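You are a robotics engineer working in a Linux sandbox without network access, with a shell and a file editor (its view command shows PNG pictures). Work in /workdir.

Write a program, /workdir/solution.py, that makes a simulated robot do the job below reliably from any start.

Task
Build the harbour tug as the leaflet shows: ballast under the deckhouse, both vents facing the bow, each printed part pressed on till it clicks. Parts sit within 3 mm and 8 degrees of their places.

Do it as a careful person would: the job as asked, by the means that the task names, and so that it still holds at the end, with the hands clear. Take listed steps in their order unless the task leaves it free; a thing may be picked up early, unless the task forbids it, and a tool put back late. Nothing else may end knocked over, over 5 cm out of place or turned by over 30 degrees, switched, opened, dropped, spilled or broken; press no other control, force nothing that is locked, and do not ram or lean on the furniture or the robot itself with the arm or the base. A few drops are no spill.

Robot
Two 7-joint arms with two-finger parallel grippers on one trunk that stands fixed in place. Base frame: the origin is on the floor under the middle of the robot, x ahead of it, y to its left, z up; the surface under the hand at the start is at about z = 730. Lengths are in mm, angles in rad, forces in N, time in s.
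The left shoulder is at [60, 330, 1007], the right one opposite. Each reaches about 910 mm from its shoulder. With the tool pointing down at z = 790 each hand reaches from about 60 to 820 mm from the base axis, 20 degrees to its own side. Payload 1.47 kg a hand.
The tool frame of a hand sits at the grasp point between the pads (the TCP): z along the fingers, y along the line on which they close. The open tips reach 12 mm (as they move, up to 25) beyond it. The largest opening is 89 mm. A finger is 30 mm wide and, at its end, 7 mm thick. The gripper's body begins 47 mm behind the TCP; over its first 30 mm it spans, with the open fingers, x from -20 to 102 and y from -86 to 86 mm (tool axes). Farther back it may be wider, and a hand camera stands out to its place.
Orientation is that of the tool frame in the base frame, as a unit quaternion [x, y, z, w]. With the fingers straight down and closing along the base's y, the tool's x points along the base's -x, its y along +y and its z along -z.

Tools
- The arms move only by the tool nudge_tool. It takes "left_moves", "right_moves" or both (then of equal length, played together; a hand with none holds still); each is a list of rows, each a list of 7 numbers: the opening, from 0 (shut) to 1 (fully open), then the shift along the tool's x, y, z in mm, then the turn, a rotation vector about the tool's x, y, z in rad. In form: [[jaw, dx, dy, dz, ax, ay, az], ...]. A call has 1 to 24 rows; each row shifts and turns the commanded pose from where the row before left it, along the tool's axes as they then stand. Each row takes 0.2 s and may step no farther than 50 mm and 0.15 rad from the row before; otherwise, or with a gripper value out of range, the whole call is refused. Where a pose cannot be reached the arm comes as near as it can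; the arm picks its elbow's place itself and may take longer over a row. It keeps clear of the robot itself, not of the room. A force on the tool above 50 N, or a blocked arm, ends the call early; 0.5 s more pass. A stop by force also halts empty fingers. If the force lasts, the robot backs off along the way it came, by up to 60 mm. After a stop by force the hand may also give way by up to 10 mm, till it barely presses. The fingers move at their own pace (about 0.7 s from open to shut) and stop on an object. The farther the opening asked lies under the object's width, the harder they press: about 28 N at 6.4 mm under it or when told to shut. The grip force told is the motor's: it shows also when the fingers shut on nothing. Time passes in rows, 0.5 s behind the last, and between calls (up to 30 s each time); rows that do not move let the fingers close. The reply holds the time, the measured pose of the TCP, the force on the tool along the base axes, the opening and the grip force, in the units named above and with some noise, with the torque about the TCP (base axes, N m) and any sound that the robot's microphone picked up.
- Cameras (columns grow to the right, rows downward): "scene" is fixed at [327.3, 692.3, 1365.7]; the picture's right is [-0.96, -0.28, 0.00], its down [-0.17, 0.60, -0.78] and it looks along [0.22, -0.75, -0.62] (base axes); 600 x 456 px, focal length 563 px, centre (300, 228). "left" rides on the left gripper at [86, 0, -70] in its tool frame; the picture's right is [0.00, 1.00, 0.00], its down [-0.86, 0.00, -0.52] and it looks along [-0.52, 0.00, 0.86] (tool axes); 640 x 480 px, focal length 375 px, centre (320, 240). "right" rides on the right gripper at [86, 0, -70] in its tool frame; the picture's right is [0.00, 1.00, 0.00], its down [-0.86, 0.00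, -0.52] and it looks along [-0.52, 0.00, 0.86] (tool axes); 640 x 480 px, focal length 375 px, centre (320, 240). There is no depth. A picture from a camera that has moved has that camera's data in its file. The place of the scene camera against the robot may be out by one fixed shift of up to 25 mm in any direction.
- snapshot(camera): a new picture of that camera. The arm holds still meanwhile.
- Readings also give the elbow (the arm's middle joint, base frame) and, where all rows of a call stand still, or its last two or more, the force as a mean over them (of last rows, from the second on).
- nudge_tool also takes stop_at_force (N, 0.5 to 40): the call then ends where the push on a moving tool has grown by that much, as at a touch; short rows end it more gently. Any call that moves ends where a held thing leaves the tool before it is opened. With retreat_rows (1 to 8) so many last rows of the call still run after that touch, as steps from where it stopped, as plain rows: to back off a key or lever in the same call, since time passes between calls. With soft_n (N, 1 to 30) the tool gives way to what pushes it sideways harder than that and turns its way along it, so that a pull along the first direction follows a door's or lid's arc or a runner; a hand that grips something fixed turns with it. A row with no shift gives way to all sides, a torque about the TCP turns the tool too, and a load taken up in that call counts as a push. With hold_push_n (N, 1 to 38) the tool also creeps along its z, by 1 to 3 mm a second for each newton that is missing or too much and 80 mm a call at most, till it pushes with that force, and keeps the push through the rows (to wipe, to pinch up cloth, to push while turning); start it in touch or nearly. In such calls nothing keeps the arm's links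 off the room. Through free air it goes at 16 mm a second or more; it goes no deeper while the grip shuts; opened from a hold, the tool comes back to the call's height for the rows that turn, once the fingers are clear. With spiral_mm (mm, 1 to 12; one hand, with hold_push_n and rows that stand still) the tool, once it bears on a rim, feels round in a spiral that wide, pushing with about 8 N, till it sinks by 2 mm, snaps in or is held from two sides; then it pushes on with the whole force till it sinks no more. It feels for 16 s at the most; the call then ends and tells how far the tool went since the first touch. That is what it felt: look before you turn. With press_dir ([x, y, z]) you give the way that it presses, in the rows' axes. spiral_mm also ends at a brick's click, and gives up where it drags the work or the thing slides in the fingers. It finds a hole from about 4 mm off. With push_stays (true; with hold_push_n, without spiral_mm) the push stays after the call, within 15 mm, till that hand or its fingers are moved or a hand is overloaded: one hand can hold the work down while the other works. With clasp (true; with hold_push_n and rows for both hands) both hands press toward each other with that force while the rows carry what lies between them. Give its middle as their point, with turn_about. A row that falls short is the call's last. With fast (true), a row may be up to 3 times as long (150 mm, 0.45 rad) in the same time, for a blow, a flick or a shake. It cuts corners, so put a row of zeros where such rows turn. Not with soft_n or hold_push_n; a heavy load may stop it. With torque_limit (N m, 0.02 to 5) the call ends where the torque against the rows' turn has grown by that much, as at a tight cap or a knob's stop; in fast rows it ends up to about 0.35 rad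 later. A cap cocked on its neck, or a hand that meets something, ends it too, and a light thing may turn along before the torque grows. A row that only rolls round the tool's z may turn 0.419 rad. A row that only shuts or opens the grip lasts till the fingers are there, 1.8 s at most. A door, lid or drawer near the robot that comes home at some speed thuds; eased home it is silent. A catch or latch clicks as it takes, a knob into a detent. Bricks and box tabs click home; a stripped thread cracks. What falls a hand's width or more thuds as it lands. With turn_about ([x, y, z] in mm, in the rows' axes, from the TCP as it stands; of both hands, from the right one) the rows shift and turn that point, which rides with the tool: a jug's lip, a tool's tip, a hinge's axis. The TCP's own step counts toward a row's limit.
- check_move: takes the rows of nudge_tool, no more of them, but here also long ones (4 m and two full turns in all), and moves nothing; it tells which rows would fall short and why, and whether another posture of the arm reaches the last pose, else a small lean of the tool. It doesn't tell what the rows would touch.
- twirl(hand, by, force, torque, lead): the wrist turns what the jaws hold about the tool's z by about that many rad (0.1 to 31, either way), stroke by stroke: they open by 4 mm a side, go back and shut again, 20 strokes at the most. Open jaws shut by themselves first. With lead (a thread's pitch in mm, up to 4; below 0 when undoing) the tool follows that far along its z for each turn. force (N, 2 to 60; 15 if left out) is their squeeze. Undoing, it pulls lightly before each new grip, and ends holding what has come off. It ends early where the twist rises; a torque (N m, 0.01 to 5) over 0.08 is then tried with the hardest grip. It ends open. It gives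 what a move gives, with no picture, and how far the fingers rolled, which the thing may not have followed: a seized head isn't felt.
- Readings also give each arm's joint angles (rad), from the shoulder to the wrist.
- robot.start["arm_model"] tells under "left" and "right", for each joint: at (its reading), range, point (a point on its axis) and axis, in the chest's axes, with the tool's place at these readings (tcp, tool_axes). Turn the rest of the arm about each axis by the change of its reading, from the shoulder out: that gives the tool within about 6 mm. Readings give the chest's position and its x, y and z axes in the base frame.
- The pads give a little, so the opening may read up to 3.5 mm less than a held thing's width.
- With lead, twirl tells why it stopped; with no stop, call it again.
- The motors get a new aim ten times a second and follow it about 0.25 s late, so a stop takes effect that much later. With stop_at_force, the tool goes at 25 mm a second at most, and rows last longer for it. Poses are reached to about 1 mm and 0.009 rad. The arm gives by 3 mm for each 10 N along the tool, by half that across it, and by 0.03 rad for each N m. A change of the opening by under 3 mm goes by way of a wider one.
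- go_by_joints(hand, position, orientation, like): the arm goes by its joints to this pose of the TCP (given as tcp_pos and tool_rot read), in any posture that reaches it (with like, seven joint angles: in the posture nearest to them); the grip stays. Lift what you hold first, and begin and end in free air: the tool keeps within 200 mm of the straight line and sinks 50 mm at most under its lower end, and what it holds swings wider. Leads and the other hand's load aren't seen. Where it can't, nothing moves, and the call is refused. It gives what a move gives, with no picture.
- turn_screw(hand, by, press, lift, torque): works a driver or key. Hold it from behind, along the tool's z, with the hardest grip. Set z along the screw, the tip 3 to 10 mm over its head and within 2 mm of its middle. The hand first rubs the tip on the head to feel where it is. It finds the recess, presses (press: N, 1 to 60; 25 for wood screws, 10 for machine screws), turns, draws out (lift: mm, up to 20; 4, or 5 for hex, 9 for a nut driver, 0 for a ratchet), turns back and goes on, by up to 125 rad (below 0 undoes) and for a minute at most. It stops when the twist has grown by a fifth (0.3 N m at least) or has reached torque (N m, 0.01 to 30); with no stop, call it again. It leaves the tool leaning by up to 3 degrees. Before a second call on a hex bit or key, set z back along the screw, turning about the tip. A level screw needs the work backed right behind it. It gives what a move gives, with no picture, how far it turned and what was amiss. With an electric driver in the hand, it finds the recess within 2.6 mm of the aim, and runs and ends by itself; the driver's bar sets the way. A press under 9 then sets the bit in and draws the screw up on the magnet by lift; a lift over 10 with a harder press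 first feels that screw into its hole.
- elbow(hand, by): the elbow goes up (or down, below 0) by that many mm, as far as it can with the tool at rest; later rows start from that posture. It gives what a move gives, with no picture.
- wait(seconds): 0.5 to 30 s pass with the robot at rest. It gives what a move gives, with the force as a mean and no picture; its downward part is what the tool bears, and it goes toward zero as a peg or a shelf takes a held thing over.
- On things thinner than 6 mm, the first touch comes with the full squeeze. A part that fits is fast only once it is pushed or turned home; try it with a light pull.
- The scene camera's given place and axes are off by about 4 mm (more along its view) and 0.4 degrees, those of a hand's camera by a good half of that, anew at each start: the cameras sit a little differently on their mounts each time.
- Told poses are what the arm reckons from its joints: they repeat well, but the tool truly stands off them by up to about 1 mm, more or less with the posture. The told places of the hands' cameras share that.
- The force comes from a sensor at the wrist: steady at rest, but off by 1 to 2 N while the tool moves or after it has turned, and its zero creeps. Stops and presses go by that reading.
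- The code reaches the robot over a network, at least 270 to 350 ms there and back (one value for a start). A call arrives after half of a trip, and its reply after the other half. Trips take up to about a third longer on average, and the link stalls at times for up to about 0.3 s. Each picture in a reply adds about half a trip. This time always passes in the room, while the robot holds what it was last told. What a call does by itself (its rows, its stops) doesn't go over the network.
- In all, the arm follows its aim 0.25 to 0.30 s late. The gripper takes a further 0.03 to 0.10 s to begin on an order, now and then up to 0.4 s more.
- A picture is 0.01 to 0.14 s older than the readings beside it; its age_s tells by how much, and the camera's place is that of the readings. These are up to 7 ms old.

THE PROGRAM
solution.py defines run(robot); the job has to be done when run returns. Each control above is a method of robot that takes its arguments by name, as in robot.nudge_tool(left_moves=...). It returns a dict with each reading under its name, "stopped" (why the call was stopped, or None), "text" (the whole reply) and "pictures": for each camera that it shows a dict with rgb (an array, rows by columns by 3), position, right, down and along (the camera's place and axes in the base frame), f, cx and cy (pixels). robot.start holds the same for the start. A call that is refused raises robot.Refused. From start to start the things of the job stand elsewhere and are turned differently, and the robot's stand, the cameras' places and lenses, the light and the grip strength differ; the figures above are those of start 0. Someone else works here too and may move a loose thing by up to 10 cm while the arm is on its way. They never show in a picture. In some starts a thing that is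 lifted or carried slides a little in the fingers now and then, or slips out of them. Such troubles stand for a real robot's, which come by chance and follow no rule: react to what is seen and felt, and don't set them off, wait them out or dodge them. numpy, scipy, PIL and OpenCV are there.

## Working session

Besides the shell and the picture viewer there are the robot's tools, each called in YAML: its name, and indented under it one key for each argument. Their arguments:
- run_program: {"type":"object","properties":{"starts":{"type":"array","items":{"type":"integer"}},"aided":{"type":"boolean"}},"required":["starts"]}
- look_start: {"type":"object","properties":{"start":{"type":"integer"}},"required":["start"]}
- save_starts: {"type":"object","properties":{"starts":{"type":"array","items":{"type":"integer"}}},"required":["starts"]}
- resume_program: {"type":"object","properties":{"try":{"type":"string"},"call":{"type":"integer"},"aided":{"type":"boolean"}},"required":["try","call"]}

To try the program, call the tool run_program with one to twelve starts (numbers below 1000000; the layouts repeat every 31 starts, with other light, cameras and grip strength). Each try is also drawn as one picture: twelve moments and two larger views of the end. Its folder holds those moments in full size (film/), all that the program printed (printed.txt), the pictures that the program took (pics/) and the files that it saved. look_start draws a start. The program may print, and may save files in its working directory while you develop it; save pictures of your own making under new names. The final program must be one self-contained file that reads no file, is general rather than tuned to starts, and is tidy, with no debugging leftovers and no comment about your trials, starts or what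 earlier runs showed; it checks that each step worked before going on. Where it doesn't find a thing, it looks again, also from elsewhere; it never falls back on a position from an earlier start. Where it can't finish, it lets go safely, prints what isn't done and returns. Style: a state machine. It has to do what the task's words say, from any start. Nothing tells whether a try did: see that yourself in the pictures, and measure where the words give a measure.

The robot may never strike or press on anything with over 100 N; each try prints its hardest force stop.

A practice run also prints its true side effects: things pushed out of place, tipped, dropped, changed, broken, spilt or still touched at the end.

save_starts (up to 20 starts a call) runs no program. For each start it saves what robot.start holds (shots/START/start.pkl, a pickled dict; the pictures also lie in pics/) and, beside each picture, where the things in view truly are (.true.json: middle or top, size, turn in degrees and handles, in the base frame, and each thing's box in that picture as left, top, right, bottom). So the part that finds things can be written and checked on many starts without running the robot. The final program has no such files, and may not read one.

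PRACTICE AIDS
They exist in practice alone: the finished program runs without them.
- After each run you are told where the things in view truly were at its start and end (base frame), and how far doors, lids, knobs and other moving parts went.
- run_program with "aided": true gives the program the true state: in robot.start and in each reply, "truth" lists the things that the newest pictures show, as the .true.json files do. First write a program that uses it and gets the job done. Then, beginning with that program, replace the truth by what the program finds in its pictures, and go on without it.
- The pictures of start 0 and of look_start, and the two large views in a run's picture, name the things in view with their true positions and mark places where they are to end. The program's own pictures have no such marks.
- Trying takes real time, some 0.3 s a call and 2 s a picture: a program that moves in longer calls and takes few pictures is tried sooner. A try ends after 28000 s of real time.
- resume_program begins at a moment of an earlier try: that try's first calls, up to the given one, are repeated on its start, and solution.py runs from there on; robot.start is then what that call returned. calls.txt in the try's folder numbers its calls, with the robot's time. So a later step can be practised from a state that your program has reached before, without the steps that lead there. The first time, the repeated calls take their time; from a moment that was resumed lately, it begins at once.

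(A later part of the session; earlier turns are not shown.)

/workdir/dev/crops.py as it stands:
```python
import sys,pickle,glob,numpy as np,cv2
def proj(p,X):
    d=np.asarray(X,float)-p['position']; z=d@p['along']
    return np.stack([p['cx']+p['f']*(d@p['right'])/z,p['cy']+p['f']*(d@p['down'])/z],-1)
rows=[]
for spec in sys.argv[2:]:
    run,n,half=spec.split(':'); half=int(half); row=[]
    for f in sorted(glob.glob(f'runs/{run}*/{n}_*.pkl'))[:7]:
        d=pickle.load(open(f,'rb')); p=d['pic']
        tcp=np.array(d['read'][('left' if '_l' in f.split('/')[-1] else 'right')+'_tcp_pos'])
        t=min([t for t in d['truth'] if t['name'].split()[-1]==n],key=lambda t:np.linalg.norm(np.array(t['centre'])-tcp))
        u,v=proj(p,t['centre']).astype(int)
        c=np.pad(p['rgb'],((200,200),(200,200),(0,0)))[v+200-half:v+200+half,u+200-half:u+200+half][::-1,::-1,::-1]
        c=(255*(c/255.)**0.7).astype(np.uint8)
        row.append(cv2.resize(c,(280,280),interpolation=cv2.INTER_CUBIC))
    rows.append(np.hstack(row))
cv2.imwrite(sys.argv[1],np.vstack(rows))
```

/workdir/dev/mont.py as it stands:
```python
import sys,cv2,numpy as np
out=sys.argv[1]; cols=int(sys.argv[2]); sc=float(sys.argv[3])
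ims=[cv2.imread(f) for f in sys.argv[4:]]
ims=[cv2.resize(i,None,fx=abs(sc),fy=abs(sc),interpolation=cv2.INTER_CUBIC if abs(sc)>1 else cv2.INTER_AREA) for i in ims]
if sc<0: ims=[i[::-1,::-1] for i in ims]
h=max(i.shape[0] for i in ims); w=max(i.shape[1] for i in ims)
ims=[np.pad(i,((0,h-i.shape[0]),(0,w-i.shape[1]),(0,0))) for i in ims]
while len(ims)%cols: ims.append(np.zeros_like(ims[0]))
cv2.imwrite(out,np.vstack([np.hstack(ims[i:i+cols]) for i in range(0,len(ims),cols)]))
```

run_program:
  starts: [0]
  aided: true

```text
start 0: the program ran to its end; ended at 111 s after 66 calls; force stops 0; side effects: none; picture: runs/006_start0/film.png
truly, at the start (base frame, mm): tug hull middle [618.0, 7.0, 757.0], turned -91.0 degrees; ballast block middle [404.0, 119.0, 739.0], turned -113.0 degrees; deckhouse middle [458.0, 22.0, 747.0], turned 160.0 degrees; towing winch middle [523.0, 310.0, 744.0], turned -49.0 degrees; towing bollard middle [531.0, 206.0, 743.0], turned -114.0 degrees; life raft middle [707.0, 256.0, 742.0], turned 150.0 degrees; anchor windlass middle [452.0, -268.0, 741.0], turned 0.0 degrees; tug funnel middle [727.0, -208.0, 750.0], turned -152.0 degrees; tug funnel middle [706.0, -431.0, 750.0], turned 106.0 degrees; cowl vent middle [680.0, 202.0, 744.0], turned 139.0 degrees; cowl vent middle [764.0, 77.0, 744.0], turned 67.0 degrees; wheelhouse middle [743.0, -46.0, 744.0], turned 58.0 degrees; wheelhouse roof middle [508.0, -227.0, 739.0], turned -92.0 degrees; lamp mast middle [468.0, -157.0, 757.0], turned -13.0 degrees
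truly, at the end (base frame, mm): tug hull middle [618.0, 7.0, 757.0], turned -91.0 degrees; ballast block middle [404.0, 119.0, 739.0], turned -113.0 degrees; deckhouse middle [458.0, 22.0, 747.0], turned 160.0 degrees; towing winch middle [523.0, 310.0, 744.0], turned -49.0 degrees; towing bollard middle [531.0, 206.0, 743.0], turned -114.0 degrees; life raft middle [707.0, 256.0, 742.0], turned 150.0 degrees; anchor windlass middle [452.0, -268.0, 741.0], turned 0.0 degrees; tug funnel middle [727.0, -208.0, 750.0], turned -152.0 degrees; tug funnel middle [706.0, -431.0, 750.0], turned 106.0 degrees; cowl vent middle [680.0, 202.0, 744.0], turned 139.0 degrees; cowl vent middle [764.0, 77.0, 744.0], turned 67.0 degrees; wheelhouse middle [743.0, -46.0, 744.0], turned 58.0 degrees
88.8
88.8
44.4
13.2
0.0
```

```bash
cd /workdir; python3 dev/crops.py dev/m1.png 006:bollard:55 006:roof:80 005:block:80; R=runs/006_start0; python3 dev/mont.py dev/m.png 3 -1 $R/hand[0-4].png $R/own3.png
```

```text
(no output)
```

View /workdir/dev/m1.png

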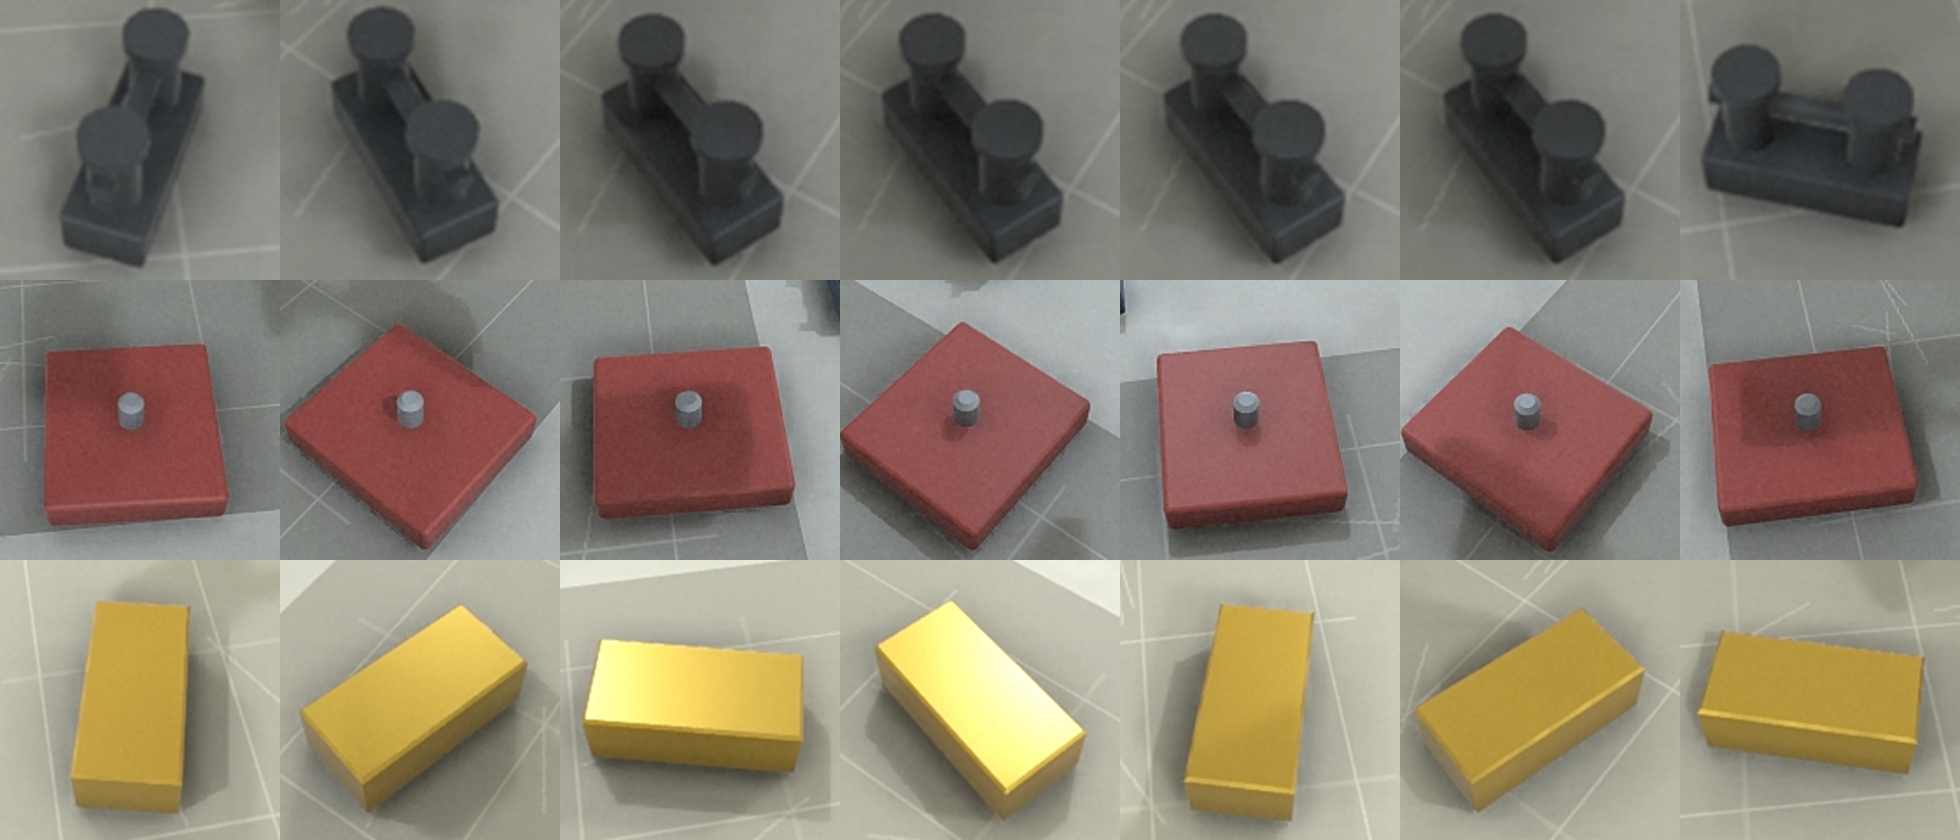

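View /workdir/dev/m.png

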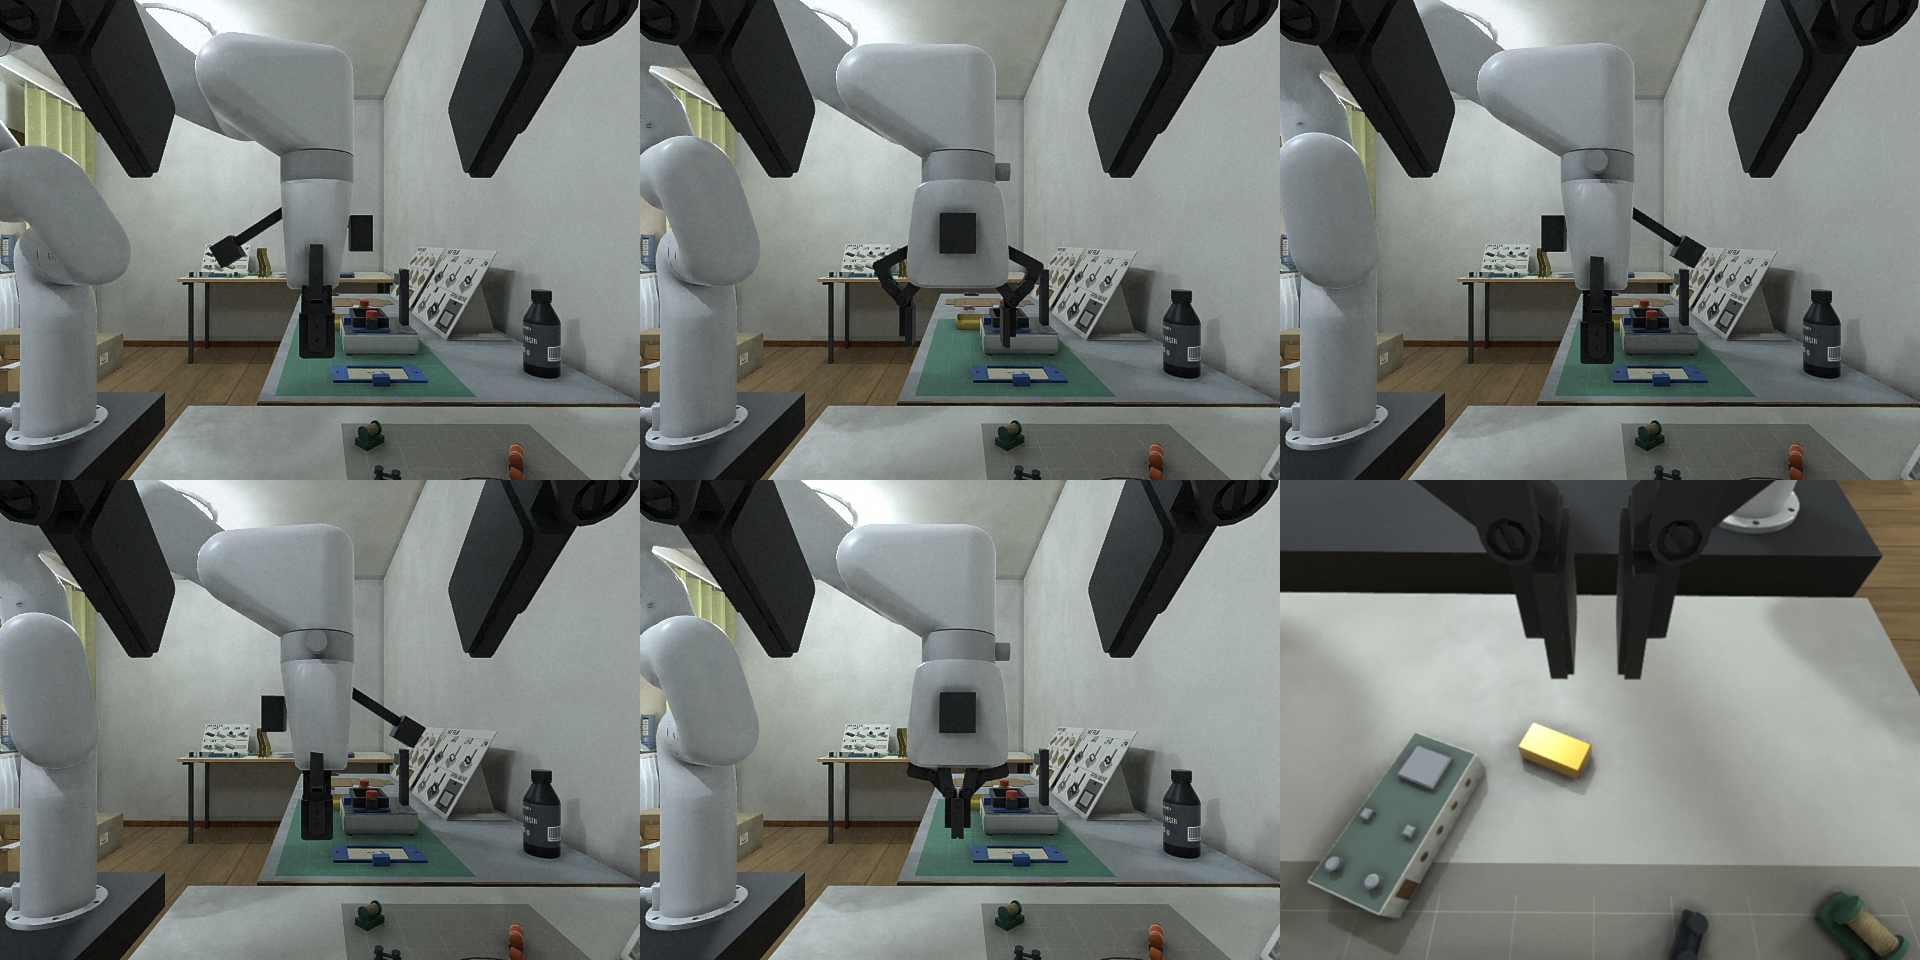

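```bash
cd /workdir; cat runs/006_start0/printed.txt; python3 - <<'E'
import pickle
for k in range(7):
    r=pickle.load(open(f'runs/006_start0/bollard_l{k}.pkl','rb'))['read']
    print(r['time'],r['left_tcp_pos'],r['left_tool_rot'],r['left_joint angles'])
r=pickle.load(open(f'runs/006_start0/bollard_l3.pkl','rb'))['read']; print(r['text'])
E
```

```text
88.8
88.8
44.4
13.2
0.0
7.1 [530.7, 205.5, 799.6] [0.05, 0.999, 0.0, 0.0] [0.461, 0.319, -0.204, 2.169, 0.103, 0.663, -3.056]
10.6 [531.1, 205.6, 799.8] [0.434, 0.901, 0.0, -0.001] [-0.932, 0.99, 1.363, 2.077, -1.119, 1.143, -3.058]
12.4 [531.2, 206.8, 799.3] [0.485, 0.875, 0.0, 0.001] [-0.949, 1.682, 1.73, 2.054, -1.6, 1.763, -3.061]
15.0 [531.1, 207.7, 799.9] [0.485, 0.875, 0.002, 0.0] [-0.956, 1.639, 1.709, 2.054, -1.571, 1.728, -3.061]
16.6 [531.1, 207.7, 800.0] [0.485, 0.875, 0.002, 0.0] [-0.956, 1.641, 1.709, 2.054, -1.573, 1.728, -3.061]
18.3 [531.1, 207.7, 800.0] [0.485, 0.875, 0.002, 0.0] [-0.956, 1.641, 1.709, 2.054, -1.573, 1.728, -3.061]
23.5 [530.8, 205.9, 799.7] [-0.639, 0.769, 0.001, -0.002] [-0.953, 1.632, 1.703, 2.049, -1.56, 1.717, -0.661]
time: 15.0
left_tcp_pos: [531.1, 207.7, 799.9]
left_tool_rot: [0.485, 0.875, 0.002, 0.0]
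left_wrist_force: [-0.3, -0.6, -0.1]
left_wrist_torque: [0.09, -0.06, 0.0]
left_finger_gap: 88.8
left_finger_force: 0.1
left_joint angles: [-0.956, 1.639, 1.709, 2.054, -1.571, 1.728, -3.061]
left_elbow: [271.1, 538.9, 993.9]
left hand out of reach, approached as far as the arm can: row 1 (row 1: joint 7 at its end (1 is at the shoulder); short by 0.0 mm and 0.14 rad)
right_tcp_pos: [301.3, -519.6, 1000.1]
right_tool_rot: [-0.001, 1.0, 0.0, -0.001]
right_wrist_force: [0.3, -0.1, 0.0]
right_wrist_torque: [0.01, 0.04, -0.01]
right_finger_gap: 88.8
right_finger_force: 0.1
right_joint angles: [0.747, -1.227, -0.873, 2.388, -0.82, 1.74, -2.957]
right_elbow: [-107.1, -538.8, 1138.1]
left joints allow a turn about the tool's z of: [0.0, -6.109]
chest position: [0.2, 0.1, 1006.9]
chest axes: [[1.0, 0.0, 0.0], [0.0, 1.0, 0.0], [0.0, 0.0, 1.0]]
```

```bash
cd /workdir; python3 - <<'E'
import pickle,numpy as np,cv2
from scipy.spatial.transform import Rotation as Rot
out=[]
for k,ax in ((0,0),(1,1),(4,1)):
    d=pickle.load(open(f'runs/006_start0/hand{k}.pkl','rb')); p=d['pic']; r=d['read']
    t=np.array(r['left_tcp_pos']); R=Rot.from_quat(r['left_tool_rot']).as_matrix()
    W=110 if k<4 else 70
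    a=np.arange(-W,W,1/3); z=np.arange(-190,35,1/3); A,Z=np.meshgrid(a,z)
    X=t+A[...,None]*R[:,ax]+Z[...,None]*R[:,2]
    dd=X-p['position']; zz=dd@p['along']
    u=(p['cx']+p['f']*(dd@p['right'])/zz-.5).astype('f4'); v=(p['cy']+p['f']*(dd@p['down'])/zz-.5).astype('f4')
    im=cv2.remap(p['rgb'],u,v,cv2.INTER_CUBIC)[:,:,::-1]; im=(255*(im/255.)**0.55).astype(np.uint8).copy()
    for x in range(-100,101,20):
        if abs(x)<W: cv2.line(im,((x+W)*3,0),((x+W)*3,700),(0,0,255) if x==0 else (255,200,0),1); cv2.putText(im,str(x),((x+W)*3,12),0,.4,(0,0,0))
    for x in range(-180,30,20): cv2.line(im,(0,(x+190)*3),(700,(x+190)*3),(0,0,255) if x==0 else (255,200,0),1); cv2.putText(im,str(x),(0,(x+190)*3),0,.4,(0,0,255))
    out.append(im)
cv2.imwrite('dev/m.png',np.hstack(out))
import glob
for s in range(31):
    st=pickle.load(open(f'shots/{s}/start.pkl','rb')); print(s,st['left_joint angles'][6],st['right_joint angles'][6],end=' | ')
E
```

```text
0 -2.672 -2.609 | 1 -2.447 -2.429 | 2 -2.615 -2.41 | 3 -2.58 -2.601 | 4 -2.627 -2.56 | 5 -2.719 -2.421 | 6 -2.531 -2.449 | 7 -2.731 -2.442 | 8 -2.683 -2.609 | 9 -2.674 -2.37 | 10 -2.663 -2.475 | 11 -2.644 -2.438 | 12 -2.665 -2.435 | 13 -2.882 -2.625 | 14 -2.571 -2.423 | 15 -2.574 -2.424 | 16 -2.709 -2.517 | 17 -2.417 -2.405 | 18 -2.674 -2.44 | 19 -2.354 -2.625 | 20 -2.618 -2.426 | 21 -2.585 -2.429 | 22 -2.697 -2.627 | 23 -2.784 -2.63 | 24 -2.655 -2.445 | 25 -2.344 -2.503 | 26 -2.602 -2.449 | 27 -2.7 -2.426 | 28 -2.768 -2.423 | 29 -2.648 -2.428 | 30 -2.522 -2.414 | 
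```

View /workdir/dev/m.png

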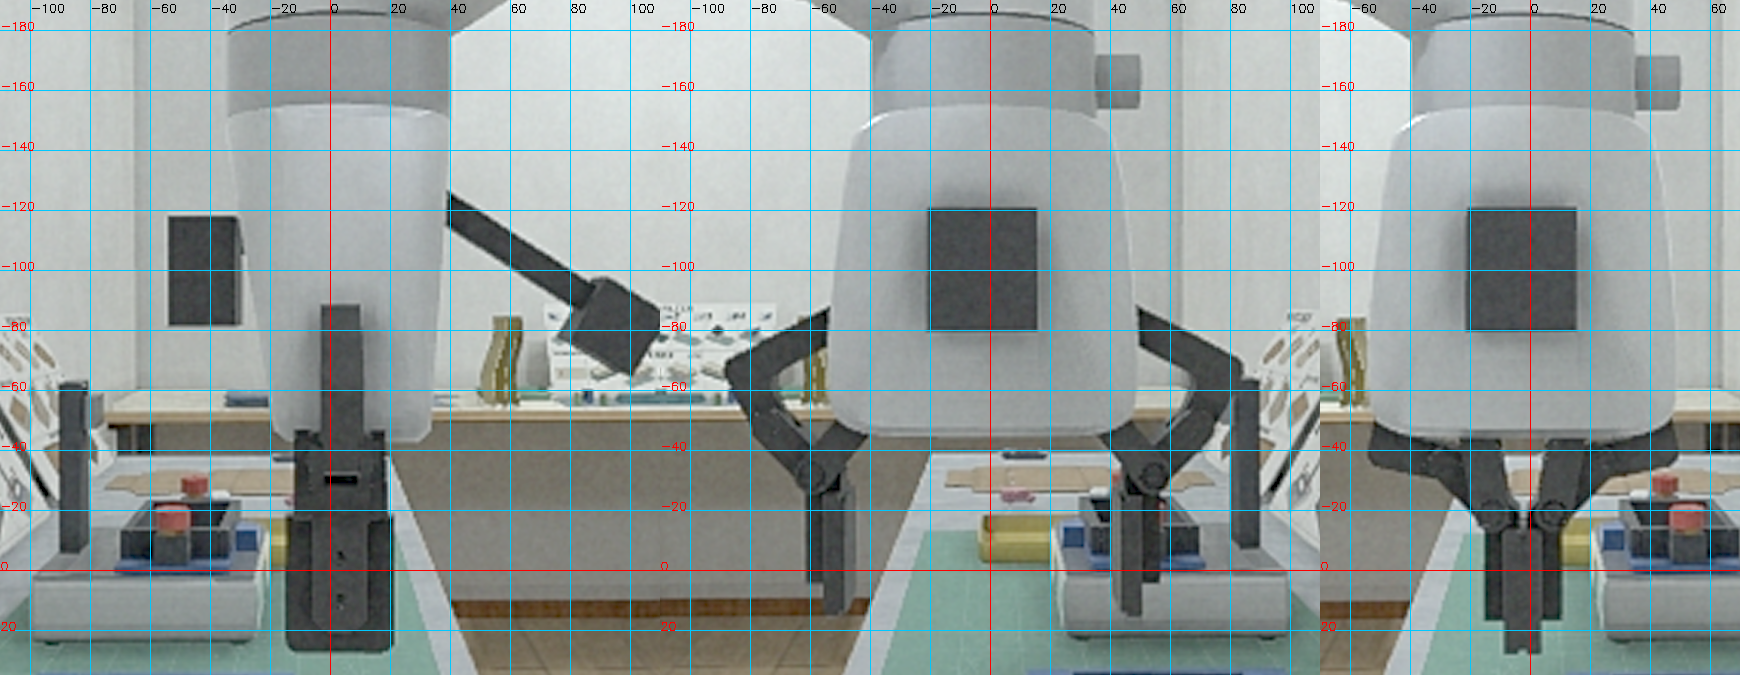

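```bash
cd /workdir; cat > dev/ortho.py <<'E'
import pickle,numpy as np,cv2,glob
def ortho(p,c,yaw,z,W,H,s):
    a=np.arange(-W,W,1/s); b=np.arange(H,-H,-1/s); A,B=np.meshgrid(a,b)
    X=np.stack([c[0]+A*np.cos(yaw)-B*np.sin(yaw),c[1]+A*np.sin(yaw)+B*np.cos(yaw),np.full_like(A,z)],-1)
    dd=X-p['position']; zz=dd@p['along']
    u=(p['cx']+p['f']*(dd@p['right'])/zz-.5).astype('f4'); v=(p['cy']+p['f']*(dd@p['down'])/zz-.5).astype('f4')
    im=cv2.remap(p['rgb'],u,v,cv2.INTER_CUBIC); ok=(u>0)&(u<639)&(v>0)&(v<479)&~((v>290)&(abs(u-320)>125))
    return im.astype(float),ok
if __name__=='__main__':
    ps=[pickle.load(open(f,'rb'))['pic'] for f in sorted(glob.glob('runs/005*/hull_l[0-9].pkl'))]
    for z in np.arange(768,786,1.):
        o=[ortho(p,(523,74),np.radians(4),z,130,25,1) for p in ps]
        I=np.array([np.where(k,i.mean(2)/np.median(i.mean(2)[k]),np.nan) for i,k in o]); print(z,np.nanmean(np.nanstd(I,0)).round(4),end=' | ')
    def pic(ps,c,yaw,z,W,H,s):
        o=[ortho(p,c,yaw,z,W,H,s) for p in ps]
        im=np.nan_to_num(np.nanmedian(np.array([np.where(k[...,None],i,np.nan) for i,k in o]),0))
        im=(255*(im/255)**.7).astype(np.uint8)[:,:,::-1].copy()
        for x in range(-160,161,20):
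            cv2.line(im,((x+W)*s,0),((x+W)*s,2000),(255,200,0),1); cv2.putText(im,str(x),((x+W)*s,12),0,.45,(0,0,255))
        for y in range(-60,61,20): cv2.line(im,(0,(H-y)*s),(2000,(H-y)*s),(255,200,0),1); cv2.putText(im,str(y),(0,(H-y)*s),0,.45,(0,0,255))
        return im
    a=pic(ps,(523,74),np.radians(4),778,170,65,5)
    ps=[pickle.load(open(f,'rb'))['pic'] for f in sorted(glob.glob('runs/005*/deckhouse_l[0-9].pkl'))]
    b=pic(ps,(649,235),np.radians(95),764,85,32,10)
    cv2.imwrite('dev/m.png',np.vstack([a,b]))
E
python3 dev/ortho.py 2>/dev/null
```

```text
768.0 0.1045 | 769.0 0.0967 | 770.0 0.0906 | 771.0 0.0837 | 772.0 0.0772 | 773.0 0.0731 | 774.0 0.0731 | 775.0 0.0769 | 776.0 0.0855 | 777.0 0.0957 | 778.0 0.1035 | 779.0 0.1144 | 780.0 0.1201 | 781.0 0.1279 | 782.0 0.1325 | 783.0 0.1361 | 784.0 0.1392 | 785.0 0.142 | 
```

View /workdir/dev/m.png

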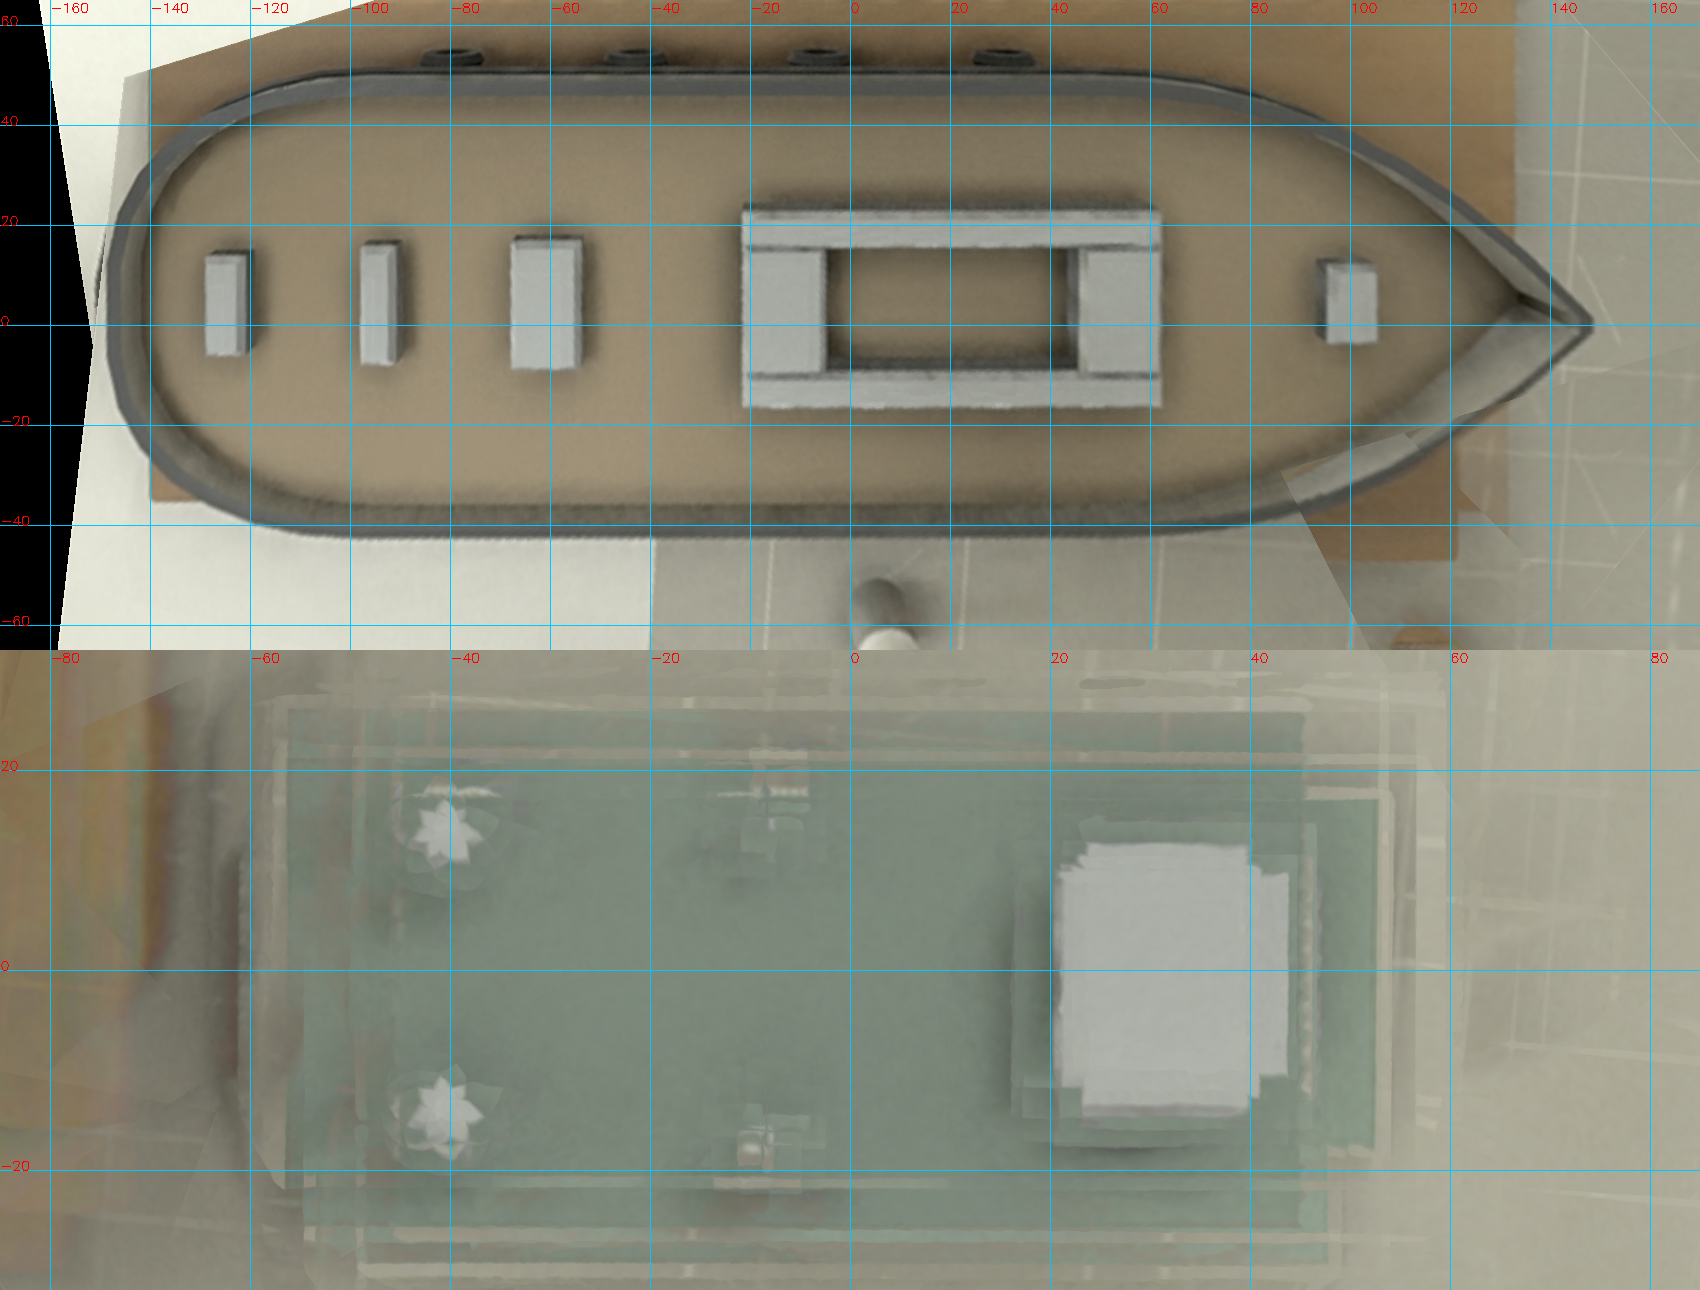

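```bash
mkdir -p /workdir/src; cd /workdir; cat > src/a_geometry.py <<'E'
import itertools
from dataclasses import dataclass

import cv2
import numpy as np
from scipy.spatial.transform import Rotation

# ----------------------------------------------------------------------------
# Poses (4 x 4 matrices; mm and rad)
# ----------------------------------------------------------------------------

UP = np.array([0.0, 0.0, 1.0])


def pose(at=(0, 0, 0), turn=(0, 0, 0)):
    """A pose from a place and a rotation vector or matrix."""
    turn = np.asarray(turn, float)
    T = np.eye(4)
    T[:3, :3] = turn if turn.ndim == 2 else cv2.Rodrigues(turn)[0]
    T[:3, 3] = at
    return T


def inverse(T):
    return pose(-T[:3, :3].T @ T[:3, 3], T[:3, :3].T)


def apply(T, points):
    return np.asarray(points, float) @ T[:3, :3].T + T[:3, 3]


def shifted(T, by):
    return pose(T[:3, 3] + by, T[:3, :3])


def turn_of(R):
    return Rotation.from_matrix(R[:3, :3]).as_rotvec()


def distance(A, B):
    return float(np.linalg.norm(A[:3, 3] - B[:3, 3]))


def angle(A, B):
    return float(np.arccos(np.clip((np.trace(A[:3, :3].T @ B[:3, :3]) - 1) / 2, -1, 1)))


def unit(v):
    return v / np.maximum(np.linalg.norm(v, axis=-1, keepdims=True), 1e-9)


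# ----------------------------------------------------------------------------
# Shapes: unions of convex solids
# ----------------------------------------------------------------------------

class Solid:
    """A convex solid of one paint, lofted through rings of equally many corners."""

    def __init__(self, paint, rings, traced=True):
        rings = np.array(rings, float)
        count, k = rings.shape[:2]
        self.paint = paint
        self.corners = rings.reshape(-1, 3)
        ahead = np.roll(rings, -1, axis=1)
        sides = np.cross(ahead[1:] - rings[:-1], rings[1:] - ahead[:-1]).reshape(-1, 3)
        caps = [np.cross(rings[i], ahead[i]).sum(0) for i in (0, -1)]
        normals = unit(np.vstack([sides, caps]))
        anchors = np.vstack([rings[:-1].reshape(-1, 3), rings[[0, -1], 0]])
        outward = np.sum(normals * (anchors - self.corners.mean(0)), 1)
        self.normals = normals * np.sign(outward)[:, None]
        self.offsets = np.sum(self.normals * anchors, 1)
        edges = []
        for i, j in itertools.product(range(count if traced else 0), range(k)):
            here, last = i * k + j, i == count - 1
            edges.append((here, i * k + (j + 1) % k,
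                          here - k if i else len(sides), len(sides) + 1 if last else here))
            if not last:
                edges.append((here, here + k, here, i * k + (j - 1) % k))
        self.edges = np.array(edges, int).reshape(-1, 4)


def block(paint, size, z, at=(0, 0), chamfer=0.0, traced=True):
    """A box between the heights z, with its top edges chamfered."""
    def ring(inset, height):
        return [(at[0] + sx * (size[0] / 2 - inset), at[1] + sy * (size[1] / 2 - inset), height)
                for sx, sy in ((1, 1), (-1, 1), (-1, -1), (1, -1))]
    rings = [ring(0, z[0]), ring(0, z[1] - chamfer)]
    return Solid(paint, rings + [ring(chamfer, z[1])] * (chamfer > 0), traced)


def turned(paint, profile, axis=2, at=(0, 0, 0), sides=16, traced=True):
    """A body of revolution; the profile lists (place along the axis, radius)."""
    turns = 2 * np.pi * (np.arange(sides) + 0.5) / sides
    swell = 3 / (1 + 2 * np.cos(np.pi / sides))
    rings = [np.c_[np.full(sides, h), swell * r * np.cos(turns), swell * r * np.sin(turns)]
             for h, r in profile]
    return Solid(paint, np.roll(rings, axis, axis=2) + at, traced)


class Shape:
    """Solids gathered into arrays, for casting rays, tracing outlines and testing room."""

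    def __init__(self, solids):
        self.solids = solids
        self.corners = np.vstack([s.corners for s in solids])
        self.normals = np.vstack([s.normals for s in solids])
        self.offsets = np.concatenate([s.offsets for s in solids])
        self.paints = np.array([PAINT_NAMES.index(s.paint) for s in solids])
        corner0 = np.cumsum([0] + [len(s.corners) for s in solids])
        self.first_face = np.cumsum([0] + [len(s.normals) for s in solids])[:-1]
        self.edges = np.vstack([s.edges + (c, c, f, f)
                                for s, c, f in zip(solids, corner0, self.first_face)])
        self.creased = np.sum(self.normals[self.edges[:, 2]] * self.normals[self.edges[:, 3]], 1) < 0.8
        self.low, self.high = self.corners.min(0), self.corners.max(0)
        self.middle = (self.low + self.high) / 2
        self.radius = np.linalg.norm(self.corners - self.middle, axis=1).max()

    def cast(self, eye, rays):
        """Range and paint of what unit rays from the eye hit first (inf and -1 for a miss)."""
        reach = np.full(len(rays), np.inf)
        paint = np.full(len(rays), -1)
        to_middle = self.middle - eye
        near = np.flatnonzero(to_middle @ to_middle - (rays @ to_middle) ** 2 < self.radius ** 2)
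        if len(near):
            rate = (rays[near] @ self.normals.T).astype(np.float32)
            rate[np.abs(rate) < 1e-7] = 1e-7
            at = (self.offsets - self.normals @ eye).astype(np.float32) / rate
            enter = np.maximum.reduceat(np.where(rate < 0, at, -np.inf), self.first_face, axis=1)
            leave = np.minimum.reduceat(np.where(rate > 0, at, np.inf), self.first_face, axis=1)
            enter[(enter > leave) | (enter < 0)] = np.inf
            reach[near] = enter.min(1)
            paint[near] = np.where(np.isfinite(reach[near]), self.paints[enter.argmin(1)], -1)
        return reach, paint

    def outline(self, eye, spacing):
        """Edges and fractions along them: even samples of the contours and creases facing the eye."""
        facing = self.normals @ eye > self.offsets
        one, other = facing[self.edges[:, 2]], facing[self.edges[:, 3]]
        edges = self.edges[(one != other) | (one & self.creased)]
        lengths = np.linalg.norm(self.corners[edges[:, 1]] - self.corners[edges[:, 0]], axis=1)
        counts = np.maximum(np.round(lengths / spacing), 1).astype(int)
        which = np.repeat(np.arange(len(edges)), counts)
        within = np.arange(len(which)) - (np.cumsum(counts) - counts)[which]
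        return edges[which], (within + 0.5) / counts[which]

    def gap(self, points):
        """How far each point lies outside the shape (a lower bound; below 0 inside)."""
        outside = points @ self.normals.T - self.offsets
        return np.maximum.reduceat(outside, self.first_face, axis=1).min(1)

    def skin(self, spacing):
        """Points spread over the solids' surfaces."""
        axes = [np.linspace(a, b, int((b - a) / spacing) + 2) for a, b in zip(self.low, self.high)]
        grid = np.stack(np.meshgrid(*axes), -1).reshape(-1, 3)
        points = [self.corners]
        for solid in self.solids:
            outside = grid @ solid.normals.T - solid.offsets
            face, depth = outside.argmax(1), outside.max(1)
            close = np.abs(depth) < 0.55 * spacing
            onto = grid[close] - depth[close, None] * solid.normals[face[close]]
            points.append(np.clip(onto, solid.corners.min(0), solid.corners.max(0)))
        points = np.vstack(points)
        return points[np.unique(np.round(points / (0.7 * spacing)), axis=0, return_index=True)[1]]


E
cat > dev/params.py <<'E'
import sys; sys.path.insert(0,'/workdir/dev')
PAINTS={'white':(1.0,1.0,0.95),'peg':(0.72,0.75,0.8),'grey':(0.45,0.46,0.48),'black':(0.2,0.2,0.22),'yellow':(0.8,0.6,0.12),'orange':(0.95,0.42,0.17),
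 'red':(0.65,0.2,0.18),'green':(0.2,0.42,0.3),'sage':(0.45,0.56,0.5),'blue':(0.17,0.26,0.45),'rope':(0.8,0.7,0.5),'deck':(0.62,0.52,0.38),'wood':(0.5,0.35,0.2),'glass':(0.25,0.28,0.3),'hand':(0.15,0.15,0.15)}
PAINT_NAMES=list(PAINTS)
exec(open('/workdir/src/a_geometry.py').read())
def mirror(f): return [f(1),f(-1)]
B={};P0={}
def reg(**p):
    def d(f): B[f.__name__]=f; P0[f.__name__]=p; return f
    return d
@reg(deck=37,pt=43,ft=43.5,c=1.2,rx=-125,rw=8,rl=21,bx=-95,bw=7,bl=24,wx=-60,ww=14,wl=26,ax=100,aw=10,al=16,fx=20,fl=84,fw=40,il=51,iw=25,sl=324,sw=120,sh=12,sx=0)
def hull(p):
    d=p['deck']
    s=[block('wood',(p['sl'],p['sw']),(0,p['sh']),(p['sx'],0)),block('deck',(240,60),(12,d),(-10,0),traced=False)]
    s+=[block('hand',(300,100),(12,d-.1),(0,0),traced=False)]
    for k in 'rbwa': s.append(block('peg',(p[k+'w'],p[k+'l']),(d,p['pt']),(p[k+'x'],0),p['c']))
    s+=mirror(lambda m:block('peg',(p['fl'],(p['fw']-p['iw'])/2),(d,p['ft']),(p['fx'],m*(p['fw']+p['iw'])/4),p['c']))
    s+=mirror(lambda m:block('peg',((p['fl']-p['il'])/2,p['iw']),(d,p['ft']),(p['fx']+m*(p['fl']+p['il'])/4,0),p['c']))
    return s
@reg(l=110,w=52,h=28,pt=34,c=1.2,fx=-42,fy=14,fr=4.5,vx=-10,vy=16,vw=6,wx=31,ww=26,wl=30,ins=1,wt=33)
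def deckhouse(p):
    h=p['h'];t=p['pt'];c=p['c']
    s=[block('white',(p['l'],p['w']),(0,h-.1)),block('sage',(p['l']-2*p['ins'],p['w']-2*p['ins']),(h-.1,h))]
    s+=mirror(lambda m:turned('peg',[(h,p['fr']),(t-c,p['fr']),(t,p['fr']-c)],2,(p['fx'],m*p['fy'],0)))
    s+=mirror(lambda m:block('peg',(p['vw'],p['vw']),(h,t),(p['vx'],m*p['vy']),c))
    s.append(block('peg',(p['ww'],p['wl']),(h,p['wt']),(p['wx'],0),c))
    return s
@reg(l=50,w=24,h=18,c=1)
def block_(p): return [block('yellow',(p['l'],p['w']),(0,p['h']),chamfer=p['c'])]
@reg(w=24,l=38,h=9,z=19,R=10,yo=17,yi=14,r=6.8)
def winch(p):
    return [block('green',(p['w'],p['l']),(0,p['h'])),turned('rope',[(-p['yi'],p['r']),(p['yi'],p['r'])],1,(0,0,p['z']))]+mirror(lambda m:turned('green',[(m*p['yi'],p['R']),(m*p['yo'],p['R'])],1,(0,0,p['z'])))
@reg(w=18,l=26,h=9,z=16,R=7,yo=10,yi=7,r=4.3)
def windlass(p):
    return [block('blue',(p['w'],p['l']),(0,p['h'])),turned('grey',[(-p['yi'],p['r']),(p['yi'],p['r'])],1,(0,0,p['z']))]+mirror(lambda m:turned('blue',[(m*p['yi'],p['R']),(m*p['yo'],p['R'])],1,(0,0,p['z'])))
@reg(w=14,l=34,h=9,y=10,r=4,R=5.2,zc=23.5,t=25.5,bz=17,bw=4,bl=32)
def bollard(p):
    return [block('black',(p['w'],p['l']),(0,p['h'])),block('black',(p['bw'],p['bl']),(p['bz']-2,p['bz']+2))]+mirror(lambda m:turned('black',[(p['h'],p['r']),(p['zc'],p['r'])],2,(0,m*p['y'],0)))+mirror(lambda m:turned('black',[(p['zc'],p['R']),(p['t'],p['R'])],2,(0,m*p['y'],0)))
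@reg(w=15,l=30,h=8,z=15.5,R=8,y0=16,y1=19,r1=4.5,by=9,bw=2.2)
def raft(p):
    R=p['R']
    return [block('grey',(p['w'],p['l']),(0,p['h'])),turned('orange',[(-p['y1'],p['r1']),(-p['y0'],R),(p['y0'],R),(p['y1'],p['r1'])],1,(0,0,p['z']))]+mirror(lambda m:turned('white',[(m*p['by']-p['bw']/2,R+.2),(m*p['by']+p['bw']/2,R+.2)],1,(0,0,p['z'])))
@reg(r=8.3,R=8.5,z0=24,z1=28,z2=32,h=40)
def funnel(p):
    r=p['r']
    return [turned('yellow',[(0,r),(p['z2'],r)]),turned('red',[(p['z0'],r+.1),(p['z1'],r+.1)]),turned('black',[(p['z2'],p['R']),(p['h'],p['R'])])]
@reg(w=13,h=10,r=4.5,z=22,x0=-4.5,r0=4.8,x1=6,r1=6,rm=4.8,x2=1,r2=5.7)
def vent(p):
    return [block('orange',(p['w'],p['w']),(0,p['h'])),turned('orange',[(p['h'],p['r']),(p['z'],p['r'])]),turned('orange',[(p['x0'],p['r0']),(p['x1'],p['r1'])],0,(0,0,p['z'])),turned('black',[(p['x1'],p['rm']),(p['x1']+.1,p['rm'])],0,(0,0,p['z']))]
@reg(w=36,l=40,h=24,pw=24,pl=28,pt=29,c=1.2,z0=12,z1=20,ww=8,wx=10.5,wl=9,wy=12)
def wheelhouse(p):
    s=[block('white',(p['w'],p['l']),(0,p['h'])),block('peg',(p['pw'],p['pl']),(p['h'],p['pt']),chamfer=p['c'])]
    for k in (-1,0,1):
        s+=[block('glass',(p['ww'],p['l']+.2),(p['z0'],p['z1']),(k*p['wx'],0)),block('glass',(p['w']+.2,p['wl']),(p['z0'],p['z1']),(0,k*p['wy']))]
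    return s
@reg(w=42,l=46,h=10,r=3,pt=18,c=1,px=0)
def roof(p):
    return [block('red',(p['w'],p['l']),(0,p['h'])),turned('peg',[(p['h'],p['r']),(p['pt']-p['c'],p['r']),(p['pt'],p['r']-p['c'])],2,(p['px'],0,0))]
@reg(R=7.4,h=16,h2=19,r=2,t=54,z=28,dz=9,lr=3.8,lh=6,lt=2.8)
def mast(p):
    return [turned('white',[(0,p['R']),(p['h'],p['R']),(p['h2'],p['r'])]),turned('white',[(p['h2'],p['r']),(p['t'],p['r'])])]+[turned('yellow',[(p['z']+k*p['dz'],p['lr']),(p['z']+k*p['dz']+p['lh'],p['lt'])]) for k in range(3)]
B['block']=B.pop('block_');P0['block']=P0.pop('block_')
E
python3 -c "
import sys; sys.path.insert(0,'dev')
from params import *
for n in B: s=Shape(B[n](P0[n])); print(n,len(s.normals),s.low.round(1),s.high.round(1),len(s.skin(4)))
"
```

```text
hull 98 [-162.  -60.    0.] [162.   60.   43.5] 10382
deckhouse 110 [-55. -26.   0.] [55. 26. 34.] 1643
winch 60 [-12. -19.   0.] [12.  19.  28.9] 465
windlass 60 [ -9. -13.   0.] [ 9. 13. 23.] 222
bollard 84 [ -7. -17.   0.] [ 7.  17.  25.5] 270
raft 92 [ -8.1 -19.    0. ] [ 8.1 19.  23.6] 362
funnel 54 [-8.4 -8.4  0. ] [ 8.4  8.4 40. ] 316
vent 60 [-6.5 -6.5  0. ] [ 6.5  6.5 28. ] 165
wheelhouse 52 [-18.1 -20.1   0. ] [18.1 20.1 29. ] 978
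roof 40 [-21. -23.   0.] [21. 23. 18.] 420
mast 106 [-7.4 -7.4  0. ] [ 7.4  7.4 54. ] 196
block 10 [-25. -12.   0.] [25. 12. 18.] 384
```

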